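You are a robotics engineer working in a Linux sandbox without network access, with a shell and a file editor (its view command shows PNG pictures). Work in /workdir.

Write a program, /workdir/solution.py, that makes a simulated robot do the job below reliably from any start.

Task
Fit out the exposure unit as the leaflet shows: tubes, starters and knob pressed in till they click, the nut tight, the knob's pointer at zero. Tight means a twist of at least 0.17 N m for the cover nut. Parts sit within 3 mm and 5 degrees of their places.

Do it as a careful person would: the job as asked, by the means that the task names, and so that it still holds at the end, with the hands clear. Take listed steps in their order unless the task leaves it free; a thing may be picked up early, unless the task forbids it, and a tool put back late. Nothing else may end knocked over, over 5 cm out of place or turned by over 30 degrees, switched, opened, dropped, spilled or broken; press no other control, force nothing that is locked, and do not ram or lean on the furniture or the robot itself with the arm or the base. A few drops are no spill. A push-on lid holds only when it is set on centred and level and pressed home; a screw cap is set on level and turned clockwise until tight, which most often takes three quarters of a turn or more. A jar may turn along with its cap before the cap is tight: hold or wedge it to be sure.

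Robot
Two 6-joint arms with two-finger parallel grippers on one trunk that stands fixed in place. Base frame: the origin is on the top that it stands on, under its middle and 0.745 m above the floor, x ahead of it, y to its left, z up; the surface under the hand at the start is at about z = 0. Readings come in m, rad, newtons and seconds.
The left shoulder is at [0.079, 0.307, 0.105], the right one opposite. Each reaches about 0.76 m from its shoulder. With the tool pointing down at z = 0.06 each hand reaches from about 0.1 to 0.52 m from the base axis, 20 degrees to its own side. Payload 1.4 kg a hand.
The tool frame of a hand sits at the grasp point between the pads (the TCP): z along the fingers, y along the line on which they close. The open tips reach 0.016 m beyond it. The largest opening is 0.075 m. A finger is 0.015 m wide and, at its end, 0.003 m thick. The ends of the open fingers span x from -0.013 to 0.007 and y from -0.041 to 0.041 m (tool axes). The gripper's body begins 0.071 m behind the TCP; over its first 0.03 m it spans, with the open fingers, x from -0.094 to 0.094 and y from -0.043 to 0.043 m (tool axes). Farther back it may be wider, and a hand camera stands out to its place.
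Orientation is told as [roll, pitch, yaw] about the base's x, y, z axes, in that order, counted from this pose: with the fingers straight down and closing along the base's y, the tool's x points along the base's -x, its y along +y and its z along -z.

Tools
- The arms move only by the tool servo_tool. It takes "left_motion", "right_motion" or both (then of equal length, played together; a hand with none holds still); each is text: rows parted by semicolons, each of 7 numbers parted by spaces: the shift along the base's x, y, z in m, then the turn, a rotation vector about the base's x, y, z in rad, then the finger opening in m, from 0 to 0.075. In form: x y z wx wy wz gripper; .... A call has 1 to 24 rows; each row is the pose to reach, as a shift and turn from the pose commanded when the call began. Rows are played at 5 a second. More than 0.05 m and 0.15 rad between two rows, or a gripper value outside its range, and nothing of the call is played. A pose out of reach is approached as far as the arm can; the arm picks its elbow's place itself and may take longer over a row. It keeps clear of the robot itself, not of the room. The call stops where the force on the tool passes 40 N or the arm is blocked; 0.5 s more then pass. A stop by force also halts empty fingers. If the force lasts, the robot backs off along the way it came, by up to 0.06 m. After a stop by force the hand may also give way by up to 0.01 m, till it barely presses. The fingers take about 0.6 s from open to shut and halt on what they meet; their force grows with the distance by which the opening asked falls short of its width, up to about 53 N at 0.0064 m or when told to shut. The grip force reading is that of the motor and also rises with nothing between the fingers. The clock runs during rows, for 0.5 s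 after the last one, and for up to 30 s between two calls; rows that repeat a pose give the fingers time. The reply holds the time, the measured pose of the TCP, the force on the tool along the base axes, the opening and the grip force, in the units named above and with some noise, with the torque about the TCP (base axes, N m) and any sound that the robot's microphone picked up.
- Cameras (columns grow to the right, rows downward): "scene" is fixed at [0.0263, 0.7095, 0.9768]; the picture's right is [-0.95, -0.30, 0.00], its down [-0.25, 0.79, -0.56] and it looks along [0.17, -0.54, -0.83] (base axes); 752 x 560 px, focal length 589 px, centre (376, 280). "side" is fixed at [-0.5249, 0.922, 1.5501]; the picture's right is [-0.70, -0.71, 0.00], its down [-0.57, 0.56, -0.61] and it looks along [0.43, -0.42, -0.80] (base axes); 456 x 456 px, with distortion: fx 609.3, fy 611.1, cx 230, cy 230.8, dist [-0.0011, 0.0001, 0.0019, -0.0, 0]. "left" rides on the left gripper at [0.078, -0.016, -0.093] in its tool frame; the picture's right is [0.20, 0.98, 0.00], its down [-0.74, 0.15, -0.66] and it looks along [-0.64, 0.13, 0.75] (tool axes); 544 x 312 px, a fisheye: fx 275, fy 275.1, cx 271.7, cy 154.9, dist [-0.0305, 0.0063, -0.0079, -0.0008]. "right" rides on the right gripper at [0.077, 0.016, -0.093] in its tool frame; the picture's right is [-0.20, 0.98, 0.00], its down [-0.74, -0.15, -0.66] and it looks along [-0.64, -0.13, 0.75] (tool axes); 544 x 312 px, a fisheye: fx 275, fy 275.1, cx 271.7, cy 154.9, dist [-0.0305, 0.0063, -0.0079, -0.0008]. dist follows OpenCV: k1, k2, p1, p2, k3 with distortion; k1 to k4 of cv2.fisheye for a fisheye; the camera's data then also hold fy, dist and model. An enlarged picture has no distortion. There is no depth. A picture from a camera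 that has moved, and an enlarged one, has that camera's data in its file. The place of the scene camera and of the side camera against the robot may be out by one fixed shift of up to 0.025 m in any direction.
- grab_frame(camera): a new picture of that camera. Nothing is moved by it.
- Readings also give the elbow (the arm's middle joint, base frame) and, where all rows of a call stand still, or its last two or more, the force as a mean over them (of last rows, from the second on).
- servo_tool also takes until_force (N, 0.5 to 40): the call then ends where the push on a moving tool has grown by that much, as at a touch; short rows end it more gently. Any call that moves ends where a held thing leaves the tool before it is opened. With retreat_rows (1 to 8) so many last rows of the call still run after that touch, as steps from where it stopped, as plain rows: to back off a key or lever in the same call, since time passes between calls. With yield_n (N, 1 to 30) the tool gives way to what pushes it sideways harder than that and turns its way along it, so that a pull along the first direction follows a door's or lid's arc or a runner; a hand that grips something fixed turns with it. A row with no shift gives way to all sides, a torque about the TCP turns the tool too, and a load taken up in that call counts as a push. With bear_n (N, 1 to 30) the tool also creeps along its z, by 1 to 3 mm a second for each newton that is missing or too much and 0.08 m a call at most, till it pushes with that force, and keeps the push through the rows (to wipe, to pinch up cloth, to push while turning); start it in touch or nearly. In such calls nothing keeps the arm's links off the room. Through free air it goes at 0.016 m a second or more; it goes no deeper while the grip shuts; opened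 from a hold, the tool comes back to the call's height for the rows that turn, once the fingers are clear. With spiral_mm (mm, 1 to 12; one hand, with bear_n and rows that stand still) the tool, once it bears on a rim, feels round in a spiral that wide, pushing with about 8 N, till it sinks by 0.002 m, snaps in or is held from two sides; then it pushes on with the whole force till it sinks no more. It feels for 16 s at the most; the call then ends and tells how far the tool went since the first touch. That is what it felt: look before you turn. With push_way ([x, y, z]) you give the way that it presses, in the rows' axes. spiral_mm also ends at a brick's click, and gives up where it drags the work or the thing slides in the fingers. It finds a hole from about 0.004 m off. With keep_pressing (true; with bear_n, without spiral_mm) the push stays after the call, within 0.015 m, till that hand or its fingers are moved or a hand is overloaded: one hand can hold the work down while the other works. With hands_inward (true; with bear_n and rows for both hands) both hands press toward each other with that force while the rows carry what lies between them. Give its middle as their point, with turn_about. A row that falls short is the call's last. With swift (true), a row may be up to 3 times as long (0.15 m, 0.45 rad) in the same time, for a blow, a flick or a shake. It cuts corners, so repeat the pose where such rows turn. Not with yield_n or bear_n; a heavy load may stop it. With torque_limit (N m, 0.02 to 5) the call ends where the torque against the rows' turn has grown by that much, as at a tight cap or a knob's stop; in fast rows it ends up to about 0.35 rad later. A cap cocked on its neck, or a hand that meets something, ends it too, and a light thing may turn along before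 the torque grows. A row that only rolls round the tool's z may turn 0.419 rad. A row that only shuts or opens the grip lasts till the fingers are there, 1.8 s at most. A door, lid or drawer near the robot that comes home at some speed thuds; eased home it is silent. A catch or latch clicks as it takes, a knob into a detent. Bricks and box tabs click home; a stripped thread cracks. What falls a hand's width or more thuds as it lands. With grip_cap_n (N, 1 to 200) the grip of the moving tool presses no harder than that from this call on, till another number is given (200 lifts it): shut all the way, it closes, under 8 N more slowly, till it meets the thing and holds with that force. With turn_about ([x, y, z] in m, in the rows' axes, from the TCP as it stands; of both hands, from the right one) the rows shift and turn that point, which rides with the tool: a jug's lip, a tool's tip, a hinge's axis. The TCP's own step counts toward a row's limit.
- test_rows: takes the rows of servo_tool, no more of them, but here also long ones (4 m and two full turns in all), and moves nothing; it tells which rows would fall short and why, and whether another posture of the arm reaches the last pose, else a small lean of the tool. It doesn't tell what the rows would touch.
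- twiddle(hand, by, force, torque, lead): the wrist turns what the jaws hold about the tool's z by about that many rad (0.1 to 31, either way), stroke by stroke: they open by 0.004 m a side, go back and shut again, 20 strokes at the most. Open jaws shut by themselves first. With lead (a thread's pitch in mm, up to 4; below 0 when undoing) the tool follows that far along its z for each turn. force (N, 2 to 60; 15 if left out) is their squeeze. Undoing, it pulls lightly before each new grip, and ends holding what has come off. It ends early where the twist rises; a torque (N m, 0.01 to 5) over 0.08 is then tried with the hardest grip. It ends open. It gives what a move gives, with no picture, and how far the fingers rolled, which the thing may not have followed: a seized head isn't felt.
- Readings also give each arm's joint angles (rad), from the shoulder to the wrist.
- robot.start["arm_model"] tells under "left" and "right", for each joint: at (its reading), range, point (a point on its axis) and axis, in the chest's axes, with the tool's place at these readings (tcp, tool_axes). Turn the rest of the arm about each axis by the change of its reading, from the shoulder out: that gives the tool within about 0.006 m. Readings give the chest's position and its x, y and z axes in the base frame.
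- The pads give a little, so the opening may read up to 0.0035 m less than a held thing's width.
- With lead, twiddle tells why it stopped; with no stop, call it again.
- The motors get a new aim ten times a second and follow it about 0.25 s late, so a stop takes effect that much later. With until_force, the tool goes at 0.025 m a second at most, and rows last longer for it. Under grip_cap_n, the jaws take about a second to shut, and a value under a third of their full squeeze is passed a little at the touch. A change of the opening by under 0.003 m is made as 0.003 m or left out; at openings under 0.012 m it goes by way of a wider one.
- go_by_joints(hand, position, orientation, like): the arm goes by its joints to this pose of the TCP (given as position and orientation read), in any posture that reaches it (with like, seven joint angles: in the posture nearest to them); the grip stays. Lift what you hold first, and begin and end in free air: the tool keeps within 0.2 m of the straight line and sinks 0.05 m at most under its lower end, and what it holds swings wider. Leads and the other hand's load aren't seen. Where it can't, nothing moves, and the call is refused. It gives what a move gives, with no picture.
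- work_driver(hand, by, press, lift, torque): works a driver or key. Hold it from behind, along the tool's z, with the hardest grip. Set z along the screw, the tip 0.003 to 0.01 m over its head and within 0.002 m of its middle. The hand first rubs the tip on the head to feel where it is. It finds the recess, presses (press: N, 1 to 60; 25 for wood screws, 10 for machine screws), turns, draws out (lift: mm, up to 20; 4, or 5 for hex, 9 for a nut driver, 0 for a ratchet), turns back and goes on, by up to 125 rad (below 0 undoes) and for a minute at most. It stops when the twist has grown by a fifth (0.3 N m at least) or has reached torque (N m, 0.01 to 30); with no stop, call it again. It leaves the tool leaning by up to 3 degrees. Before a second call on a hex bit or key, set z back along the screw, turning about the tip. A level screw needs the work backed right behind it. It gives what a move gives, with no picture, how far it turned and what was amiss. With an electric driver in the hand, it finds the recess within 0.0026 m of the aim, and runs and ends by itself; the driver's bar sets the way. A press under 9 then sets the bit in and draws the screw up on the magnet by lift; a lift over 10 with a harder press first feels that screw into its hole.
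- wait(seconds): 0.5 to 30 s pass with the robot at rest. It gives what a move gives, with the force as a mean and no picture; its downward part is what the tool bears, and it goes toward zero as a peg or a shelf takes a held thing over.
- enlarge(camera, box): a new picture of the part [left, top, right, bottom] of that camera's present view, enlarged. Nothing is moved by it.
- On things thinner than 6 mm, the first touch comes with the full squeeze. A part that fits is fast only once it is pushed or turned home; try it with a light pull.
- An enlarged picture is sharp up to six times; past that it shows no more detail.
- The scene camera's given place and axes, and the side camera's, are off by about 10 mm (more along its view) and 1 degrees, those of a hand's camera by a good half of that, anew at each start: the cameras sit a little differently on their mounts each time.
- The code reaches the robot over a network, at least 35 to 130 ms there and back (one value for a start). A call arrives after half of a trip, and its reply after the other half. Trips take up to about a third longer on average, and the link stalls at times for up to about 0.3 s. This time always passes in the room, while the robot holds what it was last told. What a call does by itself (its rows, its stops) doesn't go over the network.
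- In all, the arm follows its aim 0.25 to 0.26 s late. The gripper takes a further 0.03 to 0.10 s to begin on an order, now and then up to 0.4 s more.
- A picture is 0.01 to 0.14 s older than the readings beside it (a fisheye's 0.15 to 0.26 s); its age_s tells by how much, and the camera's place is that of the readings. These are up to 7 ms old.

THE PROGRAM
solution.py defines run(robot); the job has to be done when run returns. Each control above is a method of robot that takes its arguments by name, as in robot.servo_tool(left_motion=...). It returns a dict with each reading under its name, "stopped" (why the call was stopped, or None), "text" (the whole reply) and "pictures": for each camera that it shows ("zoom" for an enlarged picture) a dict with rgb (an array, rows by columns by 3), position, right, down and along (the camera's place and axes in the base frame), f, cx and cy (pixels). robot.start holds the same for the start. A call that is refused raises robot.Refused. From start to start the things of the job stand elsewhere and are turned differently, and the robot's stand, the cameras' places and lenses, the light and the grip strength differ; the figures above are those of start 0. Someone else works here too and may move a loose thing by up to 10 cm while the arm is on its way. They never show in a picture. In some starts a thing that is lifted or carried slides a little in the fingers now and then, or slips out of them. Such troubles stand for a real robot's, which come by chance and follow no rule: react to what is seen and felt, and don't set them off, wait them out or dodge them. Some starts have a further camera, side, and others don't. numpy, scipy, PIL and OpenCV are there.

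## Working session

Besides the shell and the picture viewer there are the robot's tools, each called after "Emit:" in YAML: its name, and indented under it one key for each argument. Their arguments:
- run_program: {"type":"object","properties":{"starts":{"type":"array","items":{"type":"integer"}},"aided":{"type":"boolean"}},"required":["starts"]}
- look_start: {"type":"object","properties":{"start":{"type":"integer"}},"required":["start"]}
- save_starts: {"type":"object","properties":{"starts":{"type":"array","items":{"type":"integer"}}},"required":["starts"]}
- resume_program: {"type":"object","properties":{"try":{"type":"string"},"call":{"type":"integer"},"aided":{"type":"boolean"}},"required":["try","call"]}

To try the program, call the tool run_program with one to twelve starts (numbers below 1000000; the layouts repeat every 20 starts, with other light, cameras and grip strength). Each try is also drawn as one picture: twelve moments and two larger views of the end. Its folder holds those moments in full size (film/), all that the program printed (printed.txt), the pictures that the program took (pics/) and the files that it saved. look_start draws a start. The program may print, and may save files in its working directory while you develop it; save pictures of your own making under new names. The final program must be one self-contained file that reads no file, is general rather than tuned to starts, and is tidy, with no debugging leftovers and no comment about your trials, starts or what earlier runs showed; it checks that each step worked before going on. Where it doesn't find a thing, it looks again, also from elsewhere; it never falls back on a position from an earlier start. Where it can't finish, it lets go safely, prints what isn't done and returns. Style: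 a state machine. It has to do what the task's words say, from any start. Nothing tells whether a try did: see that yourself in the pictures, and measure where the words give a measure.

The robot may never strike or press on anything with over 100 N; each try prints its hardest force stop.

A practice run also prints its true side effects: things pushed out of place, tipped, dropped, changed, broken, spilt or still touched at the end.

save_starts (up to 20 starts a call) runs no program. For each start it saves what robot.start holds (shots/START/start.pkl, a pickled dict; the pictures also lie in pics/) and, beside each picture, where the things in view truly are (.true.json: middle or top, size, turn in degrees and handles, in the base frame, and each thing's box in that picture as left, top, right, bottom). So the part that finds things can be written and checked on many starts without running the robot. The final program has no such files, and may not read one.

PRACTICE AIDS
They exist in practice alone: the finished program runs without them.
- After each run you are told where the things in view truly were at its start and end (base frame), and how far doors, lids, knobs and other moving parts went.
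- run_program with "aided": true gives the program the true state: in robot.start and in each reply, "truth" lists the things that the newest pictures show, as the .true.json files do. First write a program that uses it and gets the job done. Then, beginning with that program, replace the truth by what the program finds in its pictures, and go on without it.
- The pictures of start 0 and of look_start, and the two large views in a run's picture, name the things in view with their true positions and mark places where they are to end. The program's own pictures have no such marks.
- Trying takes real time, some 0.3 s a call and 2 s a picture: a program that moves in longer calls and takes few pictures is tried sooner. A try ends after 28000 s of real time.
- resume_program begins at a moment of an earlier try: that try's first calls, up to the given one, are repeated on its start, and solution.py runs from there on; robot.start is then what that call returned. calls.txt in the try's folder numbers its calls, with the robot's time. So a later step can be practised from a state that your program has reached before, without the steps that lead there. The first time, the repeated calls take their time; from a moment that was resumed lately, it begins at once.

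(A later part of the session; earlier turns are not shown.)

```bash
cd /workdir; cat src/f_search.py
```

```text
# ---------------------------------------------------------------- finding things

AREA = np.array([(-0.36, -0.66), (0.37, 0.62)])


def turned(attitudes, count):
    return combine(spins(count), np.array([pose(R=R) for R in attitudes]))


def lies(kind):
    """The attitudes, all the way round, in which a part may lie."""
    if not kind.small:
        return turned([LYING if kind is TUBE else np.eye(3)], 60)[:60 // min(len(kind.turns), 2)]
    standing = spins(24 // len(kind.turns))
    return np.vstack([standing, [pose(R=DOWN)], turned([LYING], 24)])


def on_table(P):
    return np.all((P[..., :2] > AREA[0]) & (P[..., :2] < AREA[1]), axis=-1)


def within_unit(T):
    return np.all(np.abs(T[:2, 3]) < UNIT.hi[:2])


def spots(view, paint, least, most):
    """The middles of the patches of a paint whose area (square metres) lies within the bounds, largest first."""
    mask = (view.painted()[paint] & view.open).astype(np.uint8)
    _, _, stats, middles = cv2.connectedComponentsWithStats(mask)
    areas = stats[1:, cv2.CC_STAT_AREA] * view.pixel_size(view.on_level(middles[1:], 0)) ** 2
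    return [middles[1 + k] for k in np.argsort(-areas) if least < areas[k] < most]


def best_fit(view, shape, starts, others, least):
    """Of the fits from these starting poses, the one that matches best; None if its support, its likeness or the share
    of it that is in sight is under the least."""
    rated = []
    for T in starts:
        fit = Fit([view], shape, T, spread(0.008, (6, 6, 8)), others, widths=(8, 5, 3, 2, 1.5, 1))
        alike, fit.shown = likeness(view, shape, fit.T, others)
        if np.all(np.array([fit.support, alike, fit.shown]) > least):
            rated.append((fit.support + alike + 0.1 * fit.T[2, 2], fit))
    return max(rated, key=lambda entry: entry[0])[1] if rated else None


def find_unit(view, shape):
    """The unit, anywhere in the view, with its front toward the robot."""
    view.blank_out([])
    top = view.levelled(0.003)
    for uv in spots(view, BLUE, 0.008, 0.3)[:2]:
        middle = view.on_level(uv, 0.04)[:2]
        starts = [pose((*middle, z), yaw=yaw * DEG) for yaw in range(-48, 49, 6) for z in (-0.02, 0, 0.02)]
        found = search(top, shape, starts, grid(0.11, 0.008), 2, keep=6, spacing=7)
        fit = best_fit(view, shape, [T for _, T in found], [], (0.5, 0.5, 0.4))
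        if fit and on_table(fit.T[:3, 3]) and fit.T[2, 2] > np.cos(7 * DEG):
            return fit
    return None


def find_large(view, kind, level, others):
    """A large part, anywhere in the view; it may be only partly in sight, and on the unit it may lie aslant."""
    top, found, starts = view.levelled(0.003), [], []
    painted = view.painted()[kind.paint][view.pixels(view.project(top.on_level(top.lattice(1), 0)))] & top.open
    painted, sample = ndimage.maximum_filter(painted, 9), kind.shape.points[::len(kind.shape.points) // 24]
    tile = np.array([(x, y, 0) for x in np.arange(-0.1, 0.1, 0.007) for y in np.arange(-0.1, 0.1, 0.007)])
    for middle, lie in itertools.product(view.T[:3, 3] * (1, 1, 0) + grid(0.25, 0.2), lies(kind)):
        T = kind.resting(lie[:3, :3], *middle[:2], level)
        pixels = top.pixels(top.project(apply(T, sample)[:, None] + tile))
        likely = on_table(middle + tile) & (painted[pixels].mean(0) > 0.45) & ((painted | ~top.open)[pixels].mean(0) > 0.85)
        if likely.any():
            found += search(top, kind.shape, [T], tile[likely], 1.5, spacing=5)
    for _, T in sorted(found, key=lambda entry: -entry[0]):
        if len(starts) < 4 and all(norm(gap(T, other) * (1, 1, 0, 0, 0, 0.1)) > 0.015 for other in starts):
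            starts.append(T)
    if level == 0:
        return best_fit(view, kind.shape, starts, others, (0.56, 0.85, 0.5))
    starts += [moved(T, *CHANCE.normal(0, [(0.006, 0.006, 0.005), (0.06, 0.06, 0.03)])) for T in starts * 8 if within_unit(T)]
    return best_fit(view, kind.shape, starts, others, (0.48, 0.72, 0.5))


def find_small(view, kind, place, level, others):
    """A small part, in an enlarged view of its place; it may stand, lie or be upside down."""
    starts = np.array([kind.resting(T[:3, :3], *place[:2], level) for T in lies(kind)])
    postures = [starts[np.rint(starts[:, 2, 2]) == up] for up in (1, 0, -1)]
    found = [T for poses in postures for _, T in search(view, kind.shape, poses, grid(0.016, 0.0015), 4, others, 3, 5)]
    return best_fit(view, kind.shape, found, others, (0.5, 0.62, 0.7))


def in_sight(view, P, others):
    """The pixels of these points, and which of them the view shows."""
    eye, uv = view.T[:3, 3], view.project(P)
    depth = cast([*others, *view.cover], eye, unit(P - eye))[0]
    return view.pixels(uv), view.inside(uv) & (depth > norm(P - eye, axis=1) - 0.004)


def to_its_caps(view, T, others):
    """A tube's pose, slid along its axis to where the picture shows its coloured length."""
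    z, shifts = np.arange(-210, 211) * 0.001, np.arange(-100, 101) * 0.001
    facing = unit(apply(inv(T), view.T[:3, 3]) * (1, 1, 0))
    lines = [z[:, None] * EZ + 0.0075 * rot(a * EZ) @ facing for a in np.linspace(-1.05, 1.05, 7)]
    pixels, shown = in_sight(view, apply(T, np.vstack(lines)), others)
    shown &= ~view.blown[pixels] & (view.rgb[pixels][:, 1] > 45)
    usable, coloured = (mask.reshape(len(lines), -1).sum(0) for mask in (shown, shown & view.painted()[VIOLET][pixels]))
    violet, plain = 2 * coloured > usable, (usable > 1) & (coloured == 0)
    wrong = np.where(np.abs(z - shifts[:, None]) < 0.098, plain, violet).sum(1) + 50 * np.abs(shifts)
    return T @ pose(shifts[wrong.argmin()] * EZ) if wrong.min() < wrong[len(shifts) // 2] - 2.5 else T


def to_its_ends(view, T, others):
    """The reflector's pose, slid along its rib to where its ends match best."""
    fits = [Fit([view], REFLECTOR.shape, T @ pose(0.006 * k * EY), spread(0.002, 0.5), others, widths=(3, 1.5, 1)) for k in range(-3, 4)]
    best = max(fits, key=lambda fit: fit.support)
    return T @ pose((inv(T) @ best.T)[1, 3] * EY) if best.support > fits[3].support + 0.025 else T


def to_its_dial(view, T, others):
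    """The cover's pose, turned end for end if the dial's figures show at the other end."""
    dial, contrasts = np.mgrid[-0.085:-0.02:0.0015, -0.032:0.032:0.0015, -0.005:0:1].reshape(3, -1).T, []
    for option in T @ spins(2):
        pixels, shown = in_sight(view, apply(option, dial[np.abs(dial[:, 1]) > 0.012]), others)
        light = view.channels[pixels][shown, 0]
        contrasts.append(np.percentile(light, 97) - np.percentile(light, 65) if shown.mean() > 0.5 else 25)
    return T @ spins(2)[int(contrasts[1] > contrasts[0] + 10)]


def put_right(view, kind, T, others):
    """The pose T, corrected in what the long edges of a part leave in doubt."""
    remedy = {TUBE: to_its_caps, REFLECTOR: to_its_ends, COVER: to_its_dial}.get(kind)
    return remedy(view, T, others) if remedy else T


def settled(kind, T, eye, terrain, board):
    """The pose T, moved along the line of sight until the part rests on what is under it, and its covariance."""
    if any(kind.lies_in(T, seat) for seat in kind.seats):
        return T, spread(0.003, 3)
    up, rough = T[2, :3], T
    flat = EZ * np.sign(up[2]) if abs(up[2]) > 0.7 else unit(up * (1, 1, 0))
    for _ in range(2):
        levels = terrain.maps[0][terrain.cells(apply(T, kind.cloud))]
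        if kind is TUBE and TUBE_REST.contains(apply(inv(board) @ T, [(0, 0, -0.05), (0, 0, 0.05)]), 0.015).all():
            levels = np.full(len(levels), CRADLE)
        share = np.mean(levels == levels.max())
        level = share > 0.6 and flat @ up > np.cos((20 if share > 0.95 and kind.small else 5) * DEG)
        R = turn_onto(rough[:3, :3] @ flat, EZ) @ rough[:3, :3] if level else rough[:3, :3]
        z = kind.resting(R, 0, 0, levels.max())[2, 3] if level else (levels - kind.cloud @ R[2]).max()
        T = pose(eye + (T[:3, 3] - eye) * (z - eye[2]) / (T[2, 3] - eye[2]), R)
    if abs(z - rough[2, 3]) > 0.013:
        return rough, spread(0.005, 5)
    return T, spread((0.004, 0.004, 0.001), (1.5, 1.5, 4)) if level else spread(0.004, 5)
```

```bash
cd /workdir; cat src/g_skills.py
```

```text
# ---------------------------------------------------------------- looking about

KNOWN = np.zeros((6, 6))
SIGHT = unit(np.array([0, -0.25, 1]))
ATTITUDES = combine(spins(24), np.array([pose(R=DOWN @ rot((a * DEG, b * DEG, 0))) for a in range(-30, 31, 15) for b in range(-30, 31, 15)]))
AROUND = np.r_[np.eye(3), -np.eye(3)]
NEAR = 0.42


class Part:
    """A part as far as it is known: its pose, the covariance of that, the arm that tells so, and its seat once it is in."""

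    def __init__(self, kind, T, cov, witness):
        self.kind, self.T, self.cov, self.witness, self.seat = kind, T, cov, witness, None


class Bench:
    """The two arms and the parts, and the skills to get about and to look."""

    def __init__(self, robot):
        self.robot, self.board, self.parts, self.heard = robot, pose(), [], []
        self.arms = [Arm(robot, name, self.heard) for name in ("left", "right")]

    def bodies(self, without=None):
        return [(UNIT, pose()), (TUBE_REST, self.board), *[(part.kind.shape, part.T) for part in self.parts if part is not without]]

    def other(self, arm):
        return self.arms[arm is self.arms[0]]

    def terrain(self, arm=None, without=None):
        """What stands on the table; for an arm also the robot itself, with the other arm parked."""
        fixed = [(shape, self.board) for shape in (BOARD, LEAFLET, WALLS)]
        pieces = [apply(T, P) for shape, T in fixed + self.bodies(without) for P in shape.pieces]
        if arm:
            other = self.other(arm)
            hand = apply(other.tool_at(other.parked), hand_points(WIDE)[1])[:, None] + 0.018 * AROUND
            limbs = arm_points(other, other.parked)[:, None] + 0.054 * AROUND
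            parked = apply(inv(other.base), np.vstack([hand, limbs]).reshape(-1, 3))
            pieces += [apply(arm.base, P) for P in (*KEEP_OUT.pieces, parked)]
        return Terrain(pieces)

    def travel(self, arm, goal):
        """Takes the arm to these joint angles, with the other one out of the way."""
        for mover, target in ((self.other(arm), self.other(arm).parked), (arm, goal)):
            if not np.abs(mover.links - target).max() < (0.003 if mover is arm else 0.1):
                for links in route(mover, self.terrain(mover, mover.held), target):
                    mover.go(links, 0.12 if mover.held else 0.18)

    def viewpoint(self, arm, target, distance, roll=None):
        """The cost and the joint angles of a pose from which the hand's camera has a free, steep view of the target."""
        tools = np.concatenate([ATTITUDES] * 3)
        reach = distance * np.repeat((1, 0.85, 1.25), len(ATTITUDES))
        tools[:, :3, 3] = target - np.einsum("nij,nj->ni", tools[:, :3, :3], apply(arm.mount, reach[:, None] * SIGHT))
        terrain, links, eyes = self.terrain(arm), arm.links_for(tools), (tools @ arm.mount)[:, :3, 3]
        cost = rate(arm, terrain, tools, WIDE, 0) + 3 * np.abs(np.log(reach / distance)) - 5 * unit(eyes - target)[:, 2]
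        cost += np.interp(terrain.clearance(apply_all(tools, hand_points(WIDE)[0][::9])), (0.02, 0.05), (2, 0), left=np.inf)
        cost += 0.1 * np.abs(links - arm.links).sum(1) + (0 if roll is None else 2 * np.abs(links[:, 5] - roll))
        for k in np.argsort(cost)[:60]:
            free = cast([(UNIT, pose())], eyes[k], unit(target - eyes[k])[None])[0][0] > reach[k] - 0.02
            if np.isfinite(cost[k]) and free:
                return cost[k], links[k]
        return np.inf, None

    def look_at(self, target, distance, arms=None, roll=None):
        """Points a hand's camera at the target; gives that arm, or None if neither can."""
        options = [(*self.viewpoint(arm, np.array(target), distance, roll), arm) for arm in arms or self.arms]
        _, links, arm = min(options, key=cheapness)
        if links is None:
            return None
        self.travel(arm, links)
        self.open_wide(arm)
        return arm

    def open_wide(self, arm):
        """Gets the fingers out of the camera's view, if there is room."""
        if arm.opening < WIDE and self.terrain(arm).clearance(apply(arm.tool, hand_points(WIDE)[0])) > 0.007:
            arm.set_fingers(WIDE)

    def see(self, arm, view, shape, T, cov, others, carried=False, alike=0.55, support=0.45, deviations=np.inf):
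        """The pose of a shape that is expected at T, or None if the view does not show it within so many deviations."""
        doubt = arm.doubt(T, cov, carried)
        fit = locate(view, shape, T, doubt, others)
        shift = gap(fit.T, T)[:3]
        if fit.support < support or fit.points < 12 or shift @ inv(doubt[:3, :3]) @ shift > deviations ** 2:
            return None
        return arm.learn(view, T, cov, fit, carried) if likeness(view, shape, fit.T, others)[0] >= alike else None

    def see_fingers(self, arm):
        """Finds out how the camera sits on the hand."""
        view = arm.photo(apply(arm.tool, [(0, side * (arm.width / 2 + 0.012), z) for side in (-1, 1) for z in (-0.03, 0.025)]))
        view.cover = []
        return self.see(arm, view, hand_shape(arm.width, shown=2), arm.tool, KNOWN, [], carried=True, alike=0) is not None

    def see_unit(self, arm, view):
        held = [(arm.held.kind.shape, arm.tool @ arm.grip)] if arm.held else []
        return self.see(arm, view, UNIT, pose(), KNOWN, self.bodies(arm.held)[1:] + held, alike=0) is not None

    def calibrate(self, arm):
        """Looks at the unit and the fingers from several sides."""
        seen = 0
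        for roll, y in ((0, 0), (1.3, -0.08), (-1.3, -0.08), (0.6, 0.05), (-0.6, -0.04)):
            if seen < 3 and self.look_at((0, y, 0.03), 0.24, [arm], roll):
                seen += self.see_unit(arm, arm.photo())
                self.see_fingers(arm)
        if seen < 2:
            raise Trouble(f"the {arm.name} camera does not show the unit")

    def see_part(self, arm, part):
        kind, others = part.kind, self.bodies(part)
        view = arm.photo(apply(part.T, kind.shape.points * (1 + 0.012 / kind.radius)))
        cov = part.cov + spread((0.01, 0.01, 0.002), 2) * (part.witness is not arm)
        T = self.see(arm, view, kind.shape, part.T, cov, others, support=0.33, deviations=4.5)
        if T is not None:
            part.T, part.cov, part.witness = put_right(view, kind, T, others), spread((0.0015, 0.0015, 0.0007), (1, 1, 2)), arm
        return T is not None and part.T[:3, 0] @ T[:3, 0] > 0

    def sits(self, arm, part, seat):
        """Whether the part is seen to sit in the seat, if need be from other sides."""
        kind = part.kind
        for attempt in range(3):
            if attempt:
                self.look_at(seat[:3, 3], 0.2 + kind.radius / 2, [arm], roll=1.5 - attempt)
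            part.T, part.cov, part.witness = kind.nearest(seat, part.T), spread(0.003, 3), arm
            if self.see_unit(arm, arm.photo()) and self.see_part(arm, part):
                off = gap(part.T, kind.nearest(seat, part.T))
                if norm(off[:2]) < 0.003 and abs(off[2]) < 0.004 and norm(off[3:6 - (kind is KNOB)]) < 4 * DEG:
                    part.T = kind.nearest(seat, part.T)
                    return True
        return False

    def see_held(self, arm, view):
        """Finds out how the part sits in the fingers: still as it was taken, or slid and swung between the pads."""
        kind, tool, others = arm.held.kind, arm.tool, self.bodies(arm.held)

        def belief(T, slide, swing):
            about = lever(T[:3, 3] - apply(tool, 0.01 * EZ))
            return about @ spread((slide, 0.0003, slide), (1, swing, 1), tool[:3, :3]) @ about.T

        T = tool @ arm.taken
        cov = belief(T, 0.001, 1.5)
        fit = locate(view, kind.shape, T, arm.doubt(T, cov, True), others)
        if fit.support < 0.8:
            swings = np.linspace(-10, 10, 21) * min(0.0025 / kind.radius, 5 * DEG)
            poses = [tool @ pose(0.01 * EZ, rot(swing * EY)) @ pose(-0.01 * EZ) @ arm.taken for swing in swings]
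            for _, start in search(view, kind.shape, poses, grid(0.014, 0.001, tool[:3, 0], tool[:3, 2]), 3, others, keep=3):
                wide = belief(start, 0.003, 4)
                slid = Fit([view], kind.shape, start, arm.doubt(start, wide, True), others, widths=(5, 3, 1.5, 1))
                if slid.support > max(fit.support + 0.08, 0.4) and likeness(view, kind.shape, slid.T, others)[0] > 0.55:
                    T, cov, fit, arm.taken = start, wide, slid, inv(tool) @ slid.T
        seen = fit.support > 0.25
        if seen:
            T = arm.learn(view, T, cov, fit, carried=True)
            arm.grip = inv(arm.tool) @ T
            if kind is not COVER:
                slide = inv(T) @ put_right(view, kind, T, others)
                arm.grip, arm.taken = arm.grip @ slide, arm.taken @ slide
        return seen

    def see_pointer(self, arm, knob):
        """The angle by which the seated knob's pointer is off zero."""
        if self.see_unit(arm, arm.photo()) and self.see_part(arm, knob):
            T, view = pose(knob.T[:3, 3], yaw=yaw_of(knob.T)), arm.photo(apply(knob.T, 0.025 * AROUND))
            fit = Fit([view], Shape([POINTER]), T, spread((0.001, 0.001, 0.0001), (0.1, 0.1, 8)),
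                      [(Shape(rounds=[KNOB_BODY]), T)], widths=(5, 3, 1.5, 1), spacing=3)
            if fit.support > 0.5:
                return yaw_of(fit.T)
        raise Trouble("the knob's pointer does not show")

    def missing(self):
        return [kind for kind in KINDS if sum(part.kind is kind for part in self.parts) < len(kind.seats)]

    def known(self, kind, place, within=0.016):
        return any(norm(place - part.T[:len(place), 3]) < within for part in self.parts if part.kind is kind)

    def note(self, arm, view, kind, fit):
        """Adds a part that was found, unless it is known already."""
        T, cov = settled(kind, put_right(view, kind, fit.T, self.bodies()), view.T[:3, 3], self.terrain(), self.board)
        taken = [kind.shape.contains(apply(inv(part.T), T[:3, 3]), 0.003) for part in self.parts if part.kind is kind]
        fresh = on_table(T[:3, 3]) and not any(taken)
        if fresh:
            self.parts.append(Part(kind, T, cov, arm))
        return fresh

    def scan_for_large(self, arm, view, kind, level, sure):
        """Notes the parts of a large kind that are well in sight; gives the places of those that are not."""
        doubtful = []
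        while kind in self.missing() and len(doubtful) < 2:
            known = [(part.kind.shape, part.T) for part in self.parts if part.seat is None or part.kind is kind]
            view.blank_out([(LEAFLET, self.board), (STAND, arm.base), *known, *doubtful] + [(UNIT, pose())] * (level == 0))
            fit = find_large(view, kind, level, self.bodies())
            if fit is None:
                break
            if fit.shown < sure or norm(fit.T[:3, 3] - view.T[:3, 3]) > NEAR:
                doubtful.append((kind.shape, fit.T))
            elif not self.note(arm, view, kind, fit):
                break
        return [T[:2, 3] for _, T in doubtful]

    def scan_for_small(self, arm, view, kind):
        """Notes the parts of a small kind that a closer picture confirms; gives the places of the other likely spots."""
        view.blank_out([(LEAFLET, self.board), (STAND, arm.base), *[(part.kind.shape, part.T) for part in self.parts if part.kind.small]])
        eye, leads = view.T[:3, 3], []
        for uv in spots(view, kind.paint, 2.5e-5, 1.5e-3)[:6]:
            ray = view.rays(uv)
            level = max(eye[2] + ray[2] * cast([*self.bodies(), (BOARD, self.board)], eye, ray[None])[0][0], TABLE)
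            place = view.on_level(uv, level + 0.014)
            if kind in self.missing() and on_table(place) and not self.known(kind, place):
                closer = norm(place - eye) < NEAR and arm.photo(place + 0.036 * AROUND)
                fit = closer and find_small(closer, kind, place, level, self.bodies())
                if fit:
                    self.note(arm, closer, kind, fit)
                else:
                    leads.append(place[:2])
        return leads

    def scan(self, arm, levels, sure):
        """Looks for the missing parts from where the arm is; gives the places that deserve a closer look."""
        view, leads = arm.photo(), []
        for kind in reversed(self.missing()):
            if kind.small:
                leads += [(kind, place) for place in self.scan_for_small(arm, view, kind)]
            else:
                leads += [(kind, place) for level in levels for place in self.scan_for_large(arm, view, kind, level, sure)]
        return leads


# ---------------------------------------------------------------- handling

TIGHT = 0.33  # N m as read; the wrist's friction makes up about 0.06 of it
LIGHT = 25  # N; a grip that slips before it can do harm


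class Hands(Bench):
    """The skills to take parts and to fit them."""

    def grasp(self, part, move, trusting):
        """Comes down on the part, aiming by eye on the way, and shuts the fingers on it."""
        arm, kind = move.arm, part.kind

        def tool(share):
            return move.backed_off(kind.nearest(part.T, move.start) @ move.grip, share)

        self.travel(arm, arm.links_for(tool(1)))
        self.open_wide(arm)
        try:
            for share in (0.4, 0):
                if not self.see_part(arm, part) and not trusting:
                    raise Trouble(f"the {kind.name} is not where it was")
                if share:
                    arm.set_fingers(move.width + SPARE)
                arm.slide(tool(share))
            arm.home_in(tool(0), apply(tool(0), EZ * 0.01), np.array([0.0013, 0.0013, 0.001, 0.03, 0.03, 0.03]))
            off = gap(inv(tool(0)) @ arm.tool, pose()) * (1, 0, 1, 0, 1, 0)
            self.pinch(arm, kind, move.width)
        except Trouble:
            if move.way[1].any():
                arm.set_fingers(move.width + SPARE)
                arm.go(arm.links_for(tool(1)), 0.06)
            raise
        arm.held, arm.grip = part, inv(move.grip @ pose(off[:3], rot(off[3:])))
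        arm.taken = arm.grip

    @staticmethod
    def pinch(arm, kind, width, squeeze=200):
        arm.set_fingers(0, squeeze)
        if not -0.004 < arm.width - width < 0.003:
            raise Trouble(f"the fingers missed the {kind.name}")

    def check_hold(self, arm, move, points=np.zeros((0, 3))):
        """Makes sure that the part is still held, and how; the picture takes in the points as well."""
        kind = arm.held.kind
        view = arm.photo(np.vstack([apply(arm.tool @ arm.grip, kind.shape.points * (1 + 0.008 / kind.radius)), points]))
        if len(points):
            self.see_unit(arm, view)
        if arm.width < move.width - 0.004 or not self.see_held(arm, view) and not kind.broad:
            raise Trouble(f"the {kind.name} has slipped in the fingers")

    def let_go(self, arm):
        """Opens the hand and lifts it clear."""
        part, arm.held = arm.held, None
        if part:
            part.T, part.cov, part.witness = arm.tool @ arm.grip, spread((0.003, 0.003, 0.002), 4), arm
        arm.bear()
        arm.relax()
        arm.set_fingers(min(arm.width + SPARE, WIDE) if arm.opening == 0 else arm.opening)
        arm.go(lifted(arm, arm.links, 0.045), 0.06)

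    def put_down(self, arm, T):
        part, kind = arm.held, arm.held.kind
        self.travel(arm, arm.links_for(raised(T, 0.03) @ inv(arm.grip)))
        self.see_held(arm, arm.photo(apply(arm.tool @ arm.grip, kind.shape.points * 1.4)))
        T = kind.nearest(T, arm.tool @ arm.grip)
        arm.slide(raised(T, 0.006) @ inv(arm.grip))
        arm.grope([raised(T, -0.002) @ inv(arm.grip)])
        self.let_go(arm)
        R = turn_onto(T[:3, 2], EZ) @ T[:3, :3] if T[2, 2] > 0.8 else T[:3, :3]
        part.T = kind.resting(R, *part.T[:2, 3], apply(T, kind.shape.points)[:, 2].min())
        part.cov = spread((0.004, 0.004, 0.0007), (1, 1, 4))

    def put_away(self, arm, origin):
        """Puts the held part on free ground or back where it came from, or else straight down; one that is fast stays."""
        kind, terrain = arm.held.kind, self.terrain(arm, arm.held)
        arm.bear()
        arm.relax()
        higher = lifted(arm, arm.links, 0.02)
        arm.go(higher, 0.04)
        if arm.tool[2, 3] < arm.tool_at(higher)[2, 3] - 0.012:
            return self.let_go(arm)
        sites, cost = rest_sites(terrain, kind, 3000)
        back = np.inf if within_unit(origin) else 2 if kind.small else -5
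        sites, cost = combine(np.array([origin, *sites]), kind.turns), np.repeat([back, *cost], len(kind.turns))
        cost = cost + rate(arm, terrain, raised(sites, 0.004) @ inv(arm.grip), arm.width + SPARE, 0.03)
        cost += 4 * norm(sites[:, :3, 3] - arm.tool[:3, 3], axis=1)
        try:
            if np.isfinite(cost.min()):
                return self.put_down(arm, sites[cost.argmin()])
        except Trouble as trouble:
            print(f"Setback: {trouble}.")
        if arm.held and arm.width > 0.002:
            below = np.vstack([apply(arm.grip, kind.cloud), *hand_points(arm.width)])
            arm.go(lifted(arm, arm.links, -max(terrain.headroom(apply(arm.tool, below), [0])[0], 0)), 0.04)
        self.let_go(arm)

    def offset(self, arm, seat):
        """How far the held part is from its seat."""
        now = arm.tool @ arm.grip
        return gap(now, arm.held.kind.nearest(seat, now))

    def past_rims(self, arm, seat):
        """The poses by which one side of the held part dips past each rim and slides to the wall, and the other follows."""
        kind, poses = arm.held.kind, []
        extent = np.abs(kind.shape.points @ seat[:3, :3].T).max(0)
        for height, axes, dip, leeway in kind.guides:
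            options = []
            for side in np.outer((1, -1), axes * np.where(apply(arm.tool, arm.grip[:3, 3]) > arm.tool[:3, 3], 1, -1)):
                tilt = np.cross(EZ, side * dip / extent)
                steps = [(height + dip * axes.sum() + 0.003, -leeway, tilt), (height, -leeway, tilt), (height, leeway + 0.002, tilt),
                         (max(height - dip, kind.drop), leeway + 0.002, 0 * tilt)]
                options.append([moved(seat, z * EZ + shift * side, turn) for z, shift, turn in steps])
            poses += max(options, key=lambda option: min(arm.room(arm.links_for(option @ inv(arm.grip))).min(), 0.02))
        return poses

    def into_round(self, arm, seat, whim):
        """The poses by which the held part, leaning, hooks the rim of a round fit, slides till that centres it, and rights itself."""
        kind, terrain, options = arm.held.kind, self.terrain(arm, arm.held), []
        foot = pose(kind.shape.lo[2] * EZ)
        leans, before, past, deep = ((12, 7, 0), -0.003, 0.006, 0.003) if kind.peg else ((20, 13, 7), -0.0015, 0.008, 0.007)
        for way, most in itertools.product(spins(12)[:, :3, 0], leans):
            lean = min(most * DEG, 0.008 / (kind.shape.points @ seat[:3, :3].T @ way).max())
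            tilt, onward = lean * np.cross(EZ, way), way if kind.peg else -way
            steps = [(0.005, before, tilt), (-deep, before, tilt), (-deep - 0.0005, past, tilt), (-deep - 0.0015, 0.6 * past, 0 * tilt),
                     (-0.007, 0.001, 0 * tilt)]
            poses = np.array([moved(seat @ foot, (kind.entry + z) * EZ + shift * onward, turn) for z, shift, turn in steps]) @ inv(foot)
            cost = rate(arm, terrain, poses[:3] @ inv(arm.grip), arm.width, 0).max()
            options.append((min(cost, 50) - 25 * lean + whim * CHANCE.random(), list(poses)))
        return min(options, key=cheapness)[1]

    def insert(self, move, whim):
        """Lowers the held part into its seat; gives the height at which it came to rest."""
        arm, kind = move.arm, move.arm.held.kind
        seat = raised(move.end, -kind.drop)
        corners = (apply(seat, kind.shape.points)[::7, None] + 0.025 * AROUND).reshape(-1, 3)
        self.travel(arm, arm.links_for(raised(seat, kind.lift) @ inv(arm.grip)))
        if not self.see_unit(arm, arm.photo()) and kind not in (REFLECTOR, PANE):
            raise Trouble("the unit is not where it was")
        self.check_hold(arm, move, corners)
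        seat = kind.nearest(seat, arm.tool @ arm.grip)
        poses = self.past_rims(arm, seat) if kind.guides else self.into_round(arm, seat, whim)
        arm.slide(poses[0] @ inv(arm.grip))
        self.check_hold(arm, move, corners)
        if not kind.guides:
            turn = 0.0008 / max(kind.radius, 0.02)
            tolerance = np.array([0.001, 0.001, 0.002, 2 * turn, 2 * turn, 0.1 if kind.round else turn])
            arm.home_in(poses[0] @ inv(arm.grip), apply(poses[0], kind.shape.lo[2] * EZ), tolerance)
        arm.grope([T @ inv(arm.grip) for T in [*poses[1:], raised(seat, kind.drop - 0.0015)]])
        if kind.home < self.offset(arm, seat)[2] < kind.entry - 0.003:
            self.jiggle(arm, seat)
        for each in self.arms:
            each.allow_for_drift()
        return self.offset(arm, seat)[2]

    def jiggle(self, arm, seat):
        """Works a part that hangs on an edge round in a small circle."""
        kind = arm.held.kind
        turn = min(0.002 / kind.radius, 2 * DEG)
        ring = [moved(seat, (0.003 * np.cos(a), 0.003 * np.sin(a), kind.drop), turn * np.sin(2.5 * a) * EZ) for a in np.linspace(0, 4 * np.pi, 17)]
        arm.grope([T @ inv(arm.grip) for T in [*ring, raised(seat, kind.drop - 0.0015)]])

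    def last_catch(self):
        """What was last heard of a catch: "click" as it took, "pop" as it let go, or None."""
        return next((sound.replace("snap", "click") for sound in reversed(self.heard) if sound in ("snap", "click", "pop")), None)

    def press_home(self, arm):
        """Presses the held part down until it clicks, and a little more."""
        for force in (12, 18, 23, 28, 32):
            done = self.last_catch() == "click"
            arm.push(force)
            if done and force > 15:
                break
        arm.push(0)

    def holds_fast(self, arm):
        """Whether the held part withstands a light pull."""
        arm.relax()
        before = arm.tool
        arm.grope([raised(before, 0.01)])
        rise = arm.tool[2, 3] - before[2, 3]
        arm.relax()
        return rise < 0.004 and self.last_catch() != "pop"

    def turning_arc(self, part, seat):
        """The arm and its tool poses, five degrees apart, for the best clockwise stroke round a part in its seat."""
        options, round_about = [], combine(seat[None], spins(72)[::-1])
        for arm in self.arms:
            terrain = self.terrain(arm, part)
            for tilt in TILTS[2:-2]:
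                tools = round_about @ grips([0.004 * EZ], EY, -EZ, [tilt], 0.006)[0]
                cost = rate(arm, terrain, tools, part.kind.widths[0] + SPARE, 0.02)
                for first, count in itertools.product(range(72), (7, 13, 19, 25, 31)):
                    k = (first + np.arange(count)) % 72
                    options.append((cost[k].max() + cost[k].mean() + abs(tilt) / 16 + 60 / count, arm, tools[k]))
        cost, arm, tools = min(options, key=cheapness)
        if not np.isfinite(cost):
            raise Trouble(f"no way was found to turn the {part.kind.name}")
        return arm, tools

    def come_round(self, arm, part, tool):
        """Brings the open fingers down on either side of a seated round part."""
        self.travel(arm, arm.links_for(raised(tool, 0.03)))
        arm.set_fingers(part.kind.widths[0] + SPARE)
        if not self.see_unit(arm, arm.photo()):
            raise Trouble("the unit is not where it was")
        arm.slide(tool)
        arm.home_in(tool, apply(tool, EZ * 0.01), np.array([0.0015, 0.0015, 0.002, 0.03, 0.03, 0.05]))

    def run_down(self, arm, tools):
        """One stroke on the nut with a light grip, and the way back; tells whether the nut has begun to bite."""
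        self.pinch(arm, NUT, NUT.widths[0], LIGHT)
        arm.follow(arm.links_for(raised(tools[1:], -0.002)), free=False)
        bites = arm.twist > 0.115
        arm.set_fingers(NUT.widths[0] + SPARE, LIGHT)
        arm.follow(arm.links_for(tools[::-1]))
        return bites

    def pull_tight(self, arm, tools):
        """Turns the nut step by step with the hardest grip; tells whether the twist has shown it to be tight."""
        self.pinch(arm, NUT, NUT.widths[0])
        links, twists = arm.links_for(tools), [0.0]
        for before, after in zip(links, links[1:]):
            arm.follow([after], free=False, start=before)
            twists.append(arm.twist)
            if min(twists[-2:]) > TIGHT:
                return True
        arm.set_fingers(NUT.widths[0] + SPARE)
        arm.follow(links[::-1])
        return False
```

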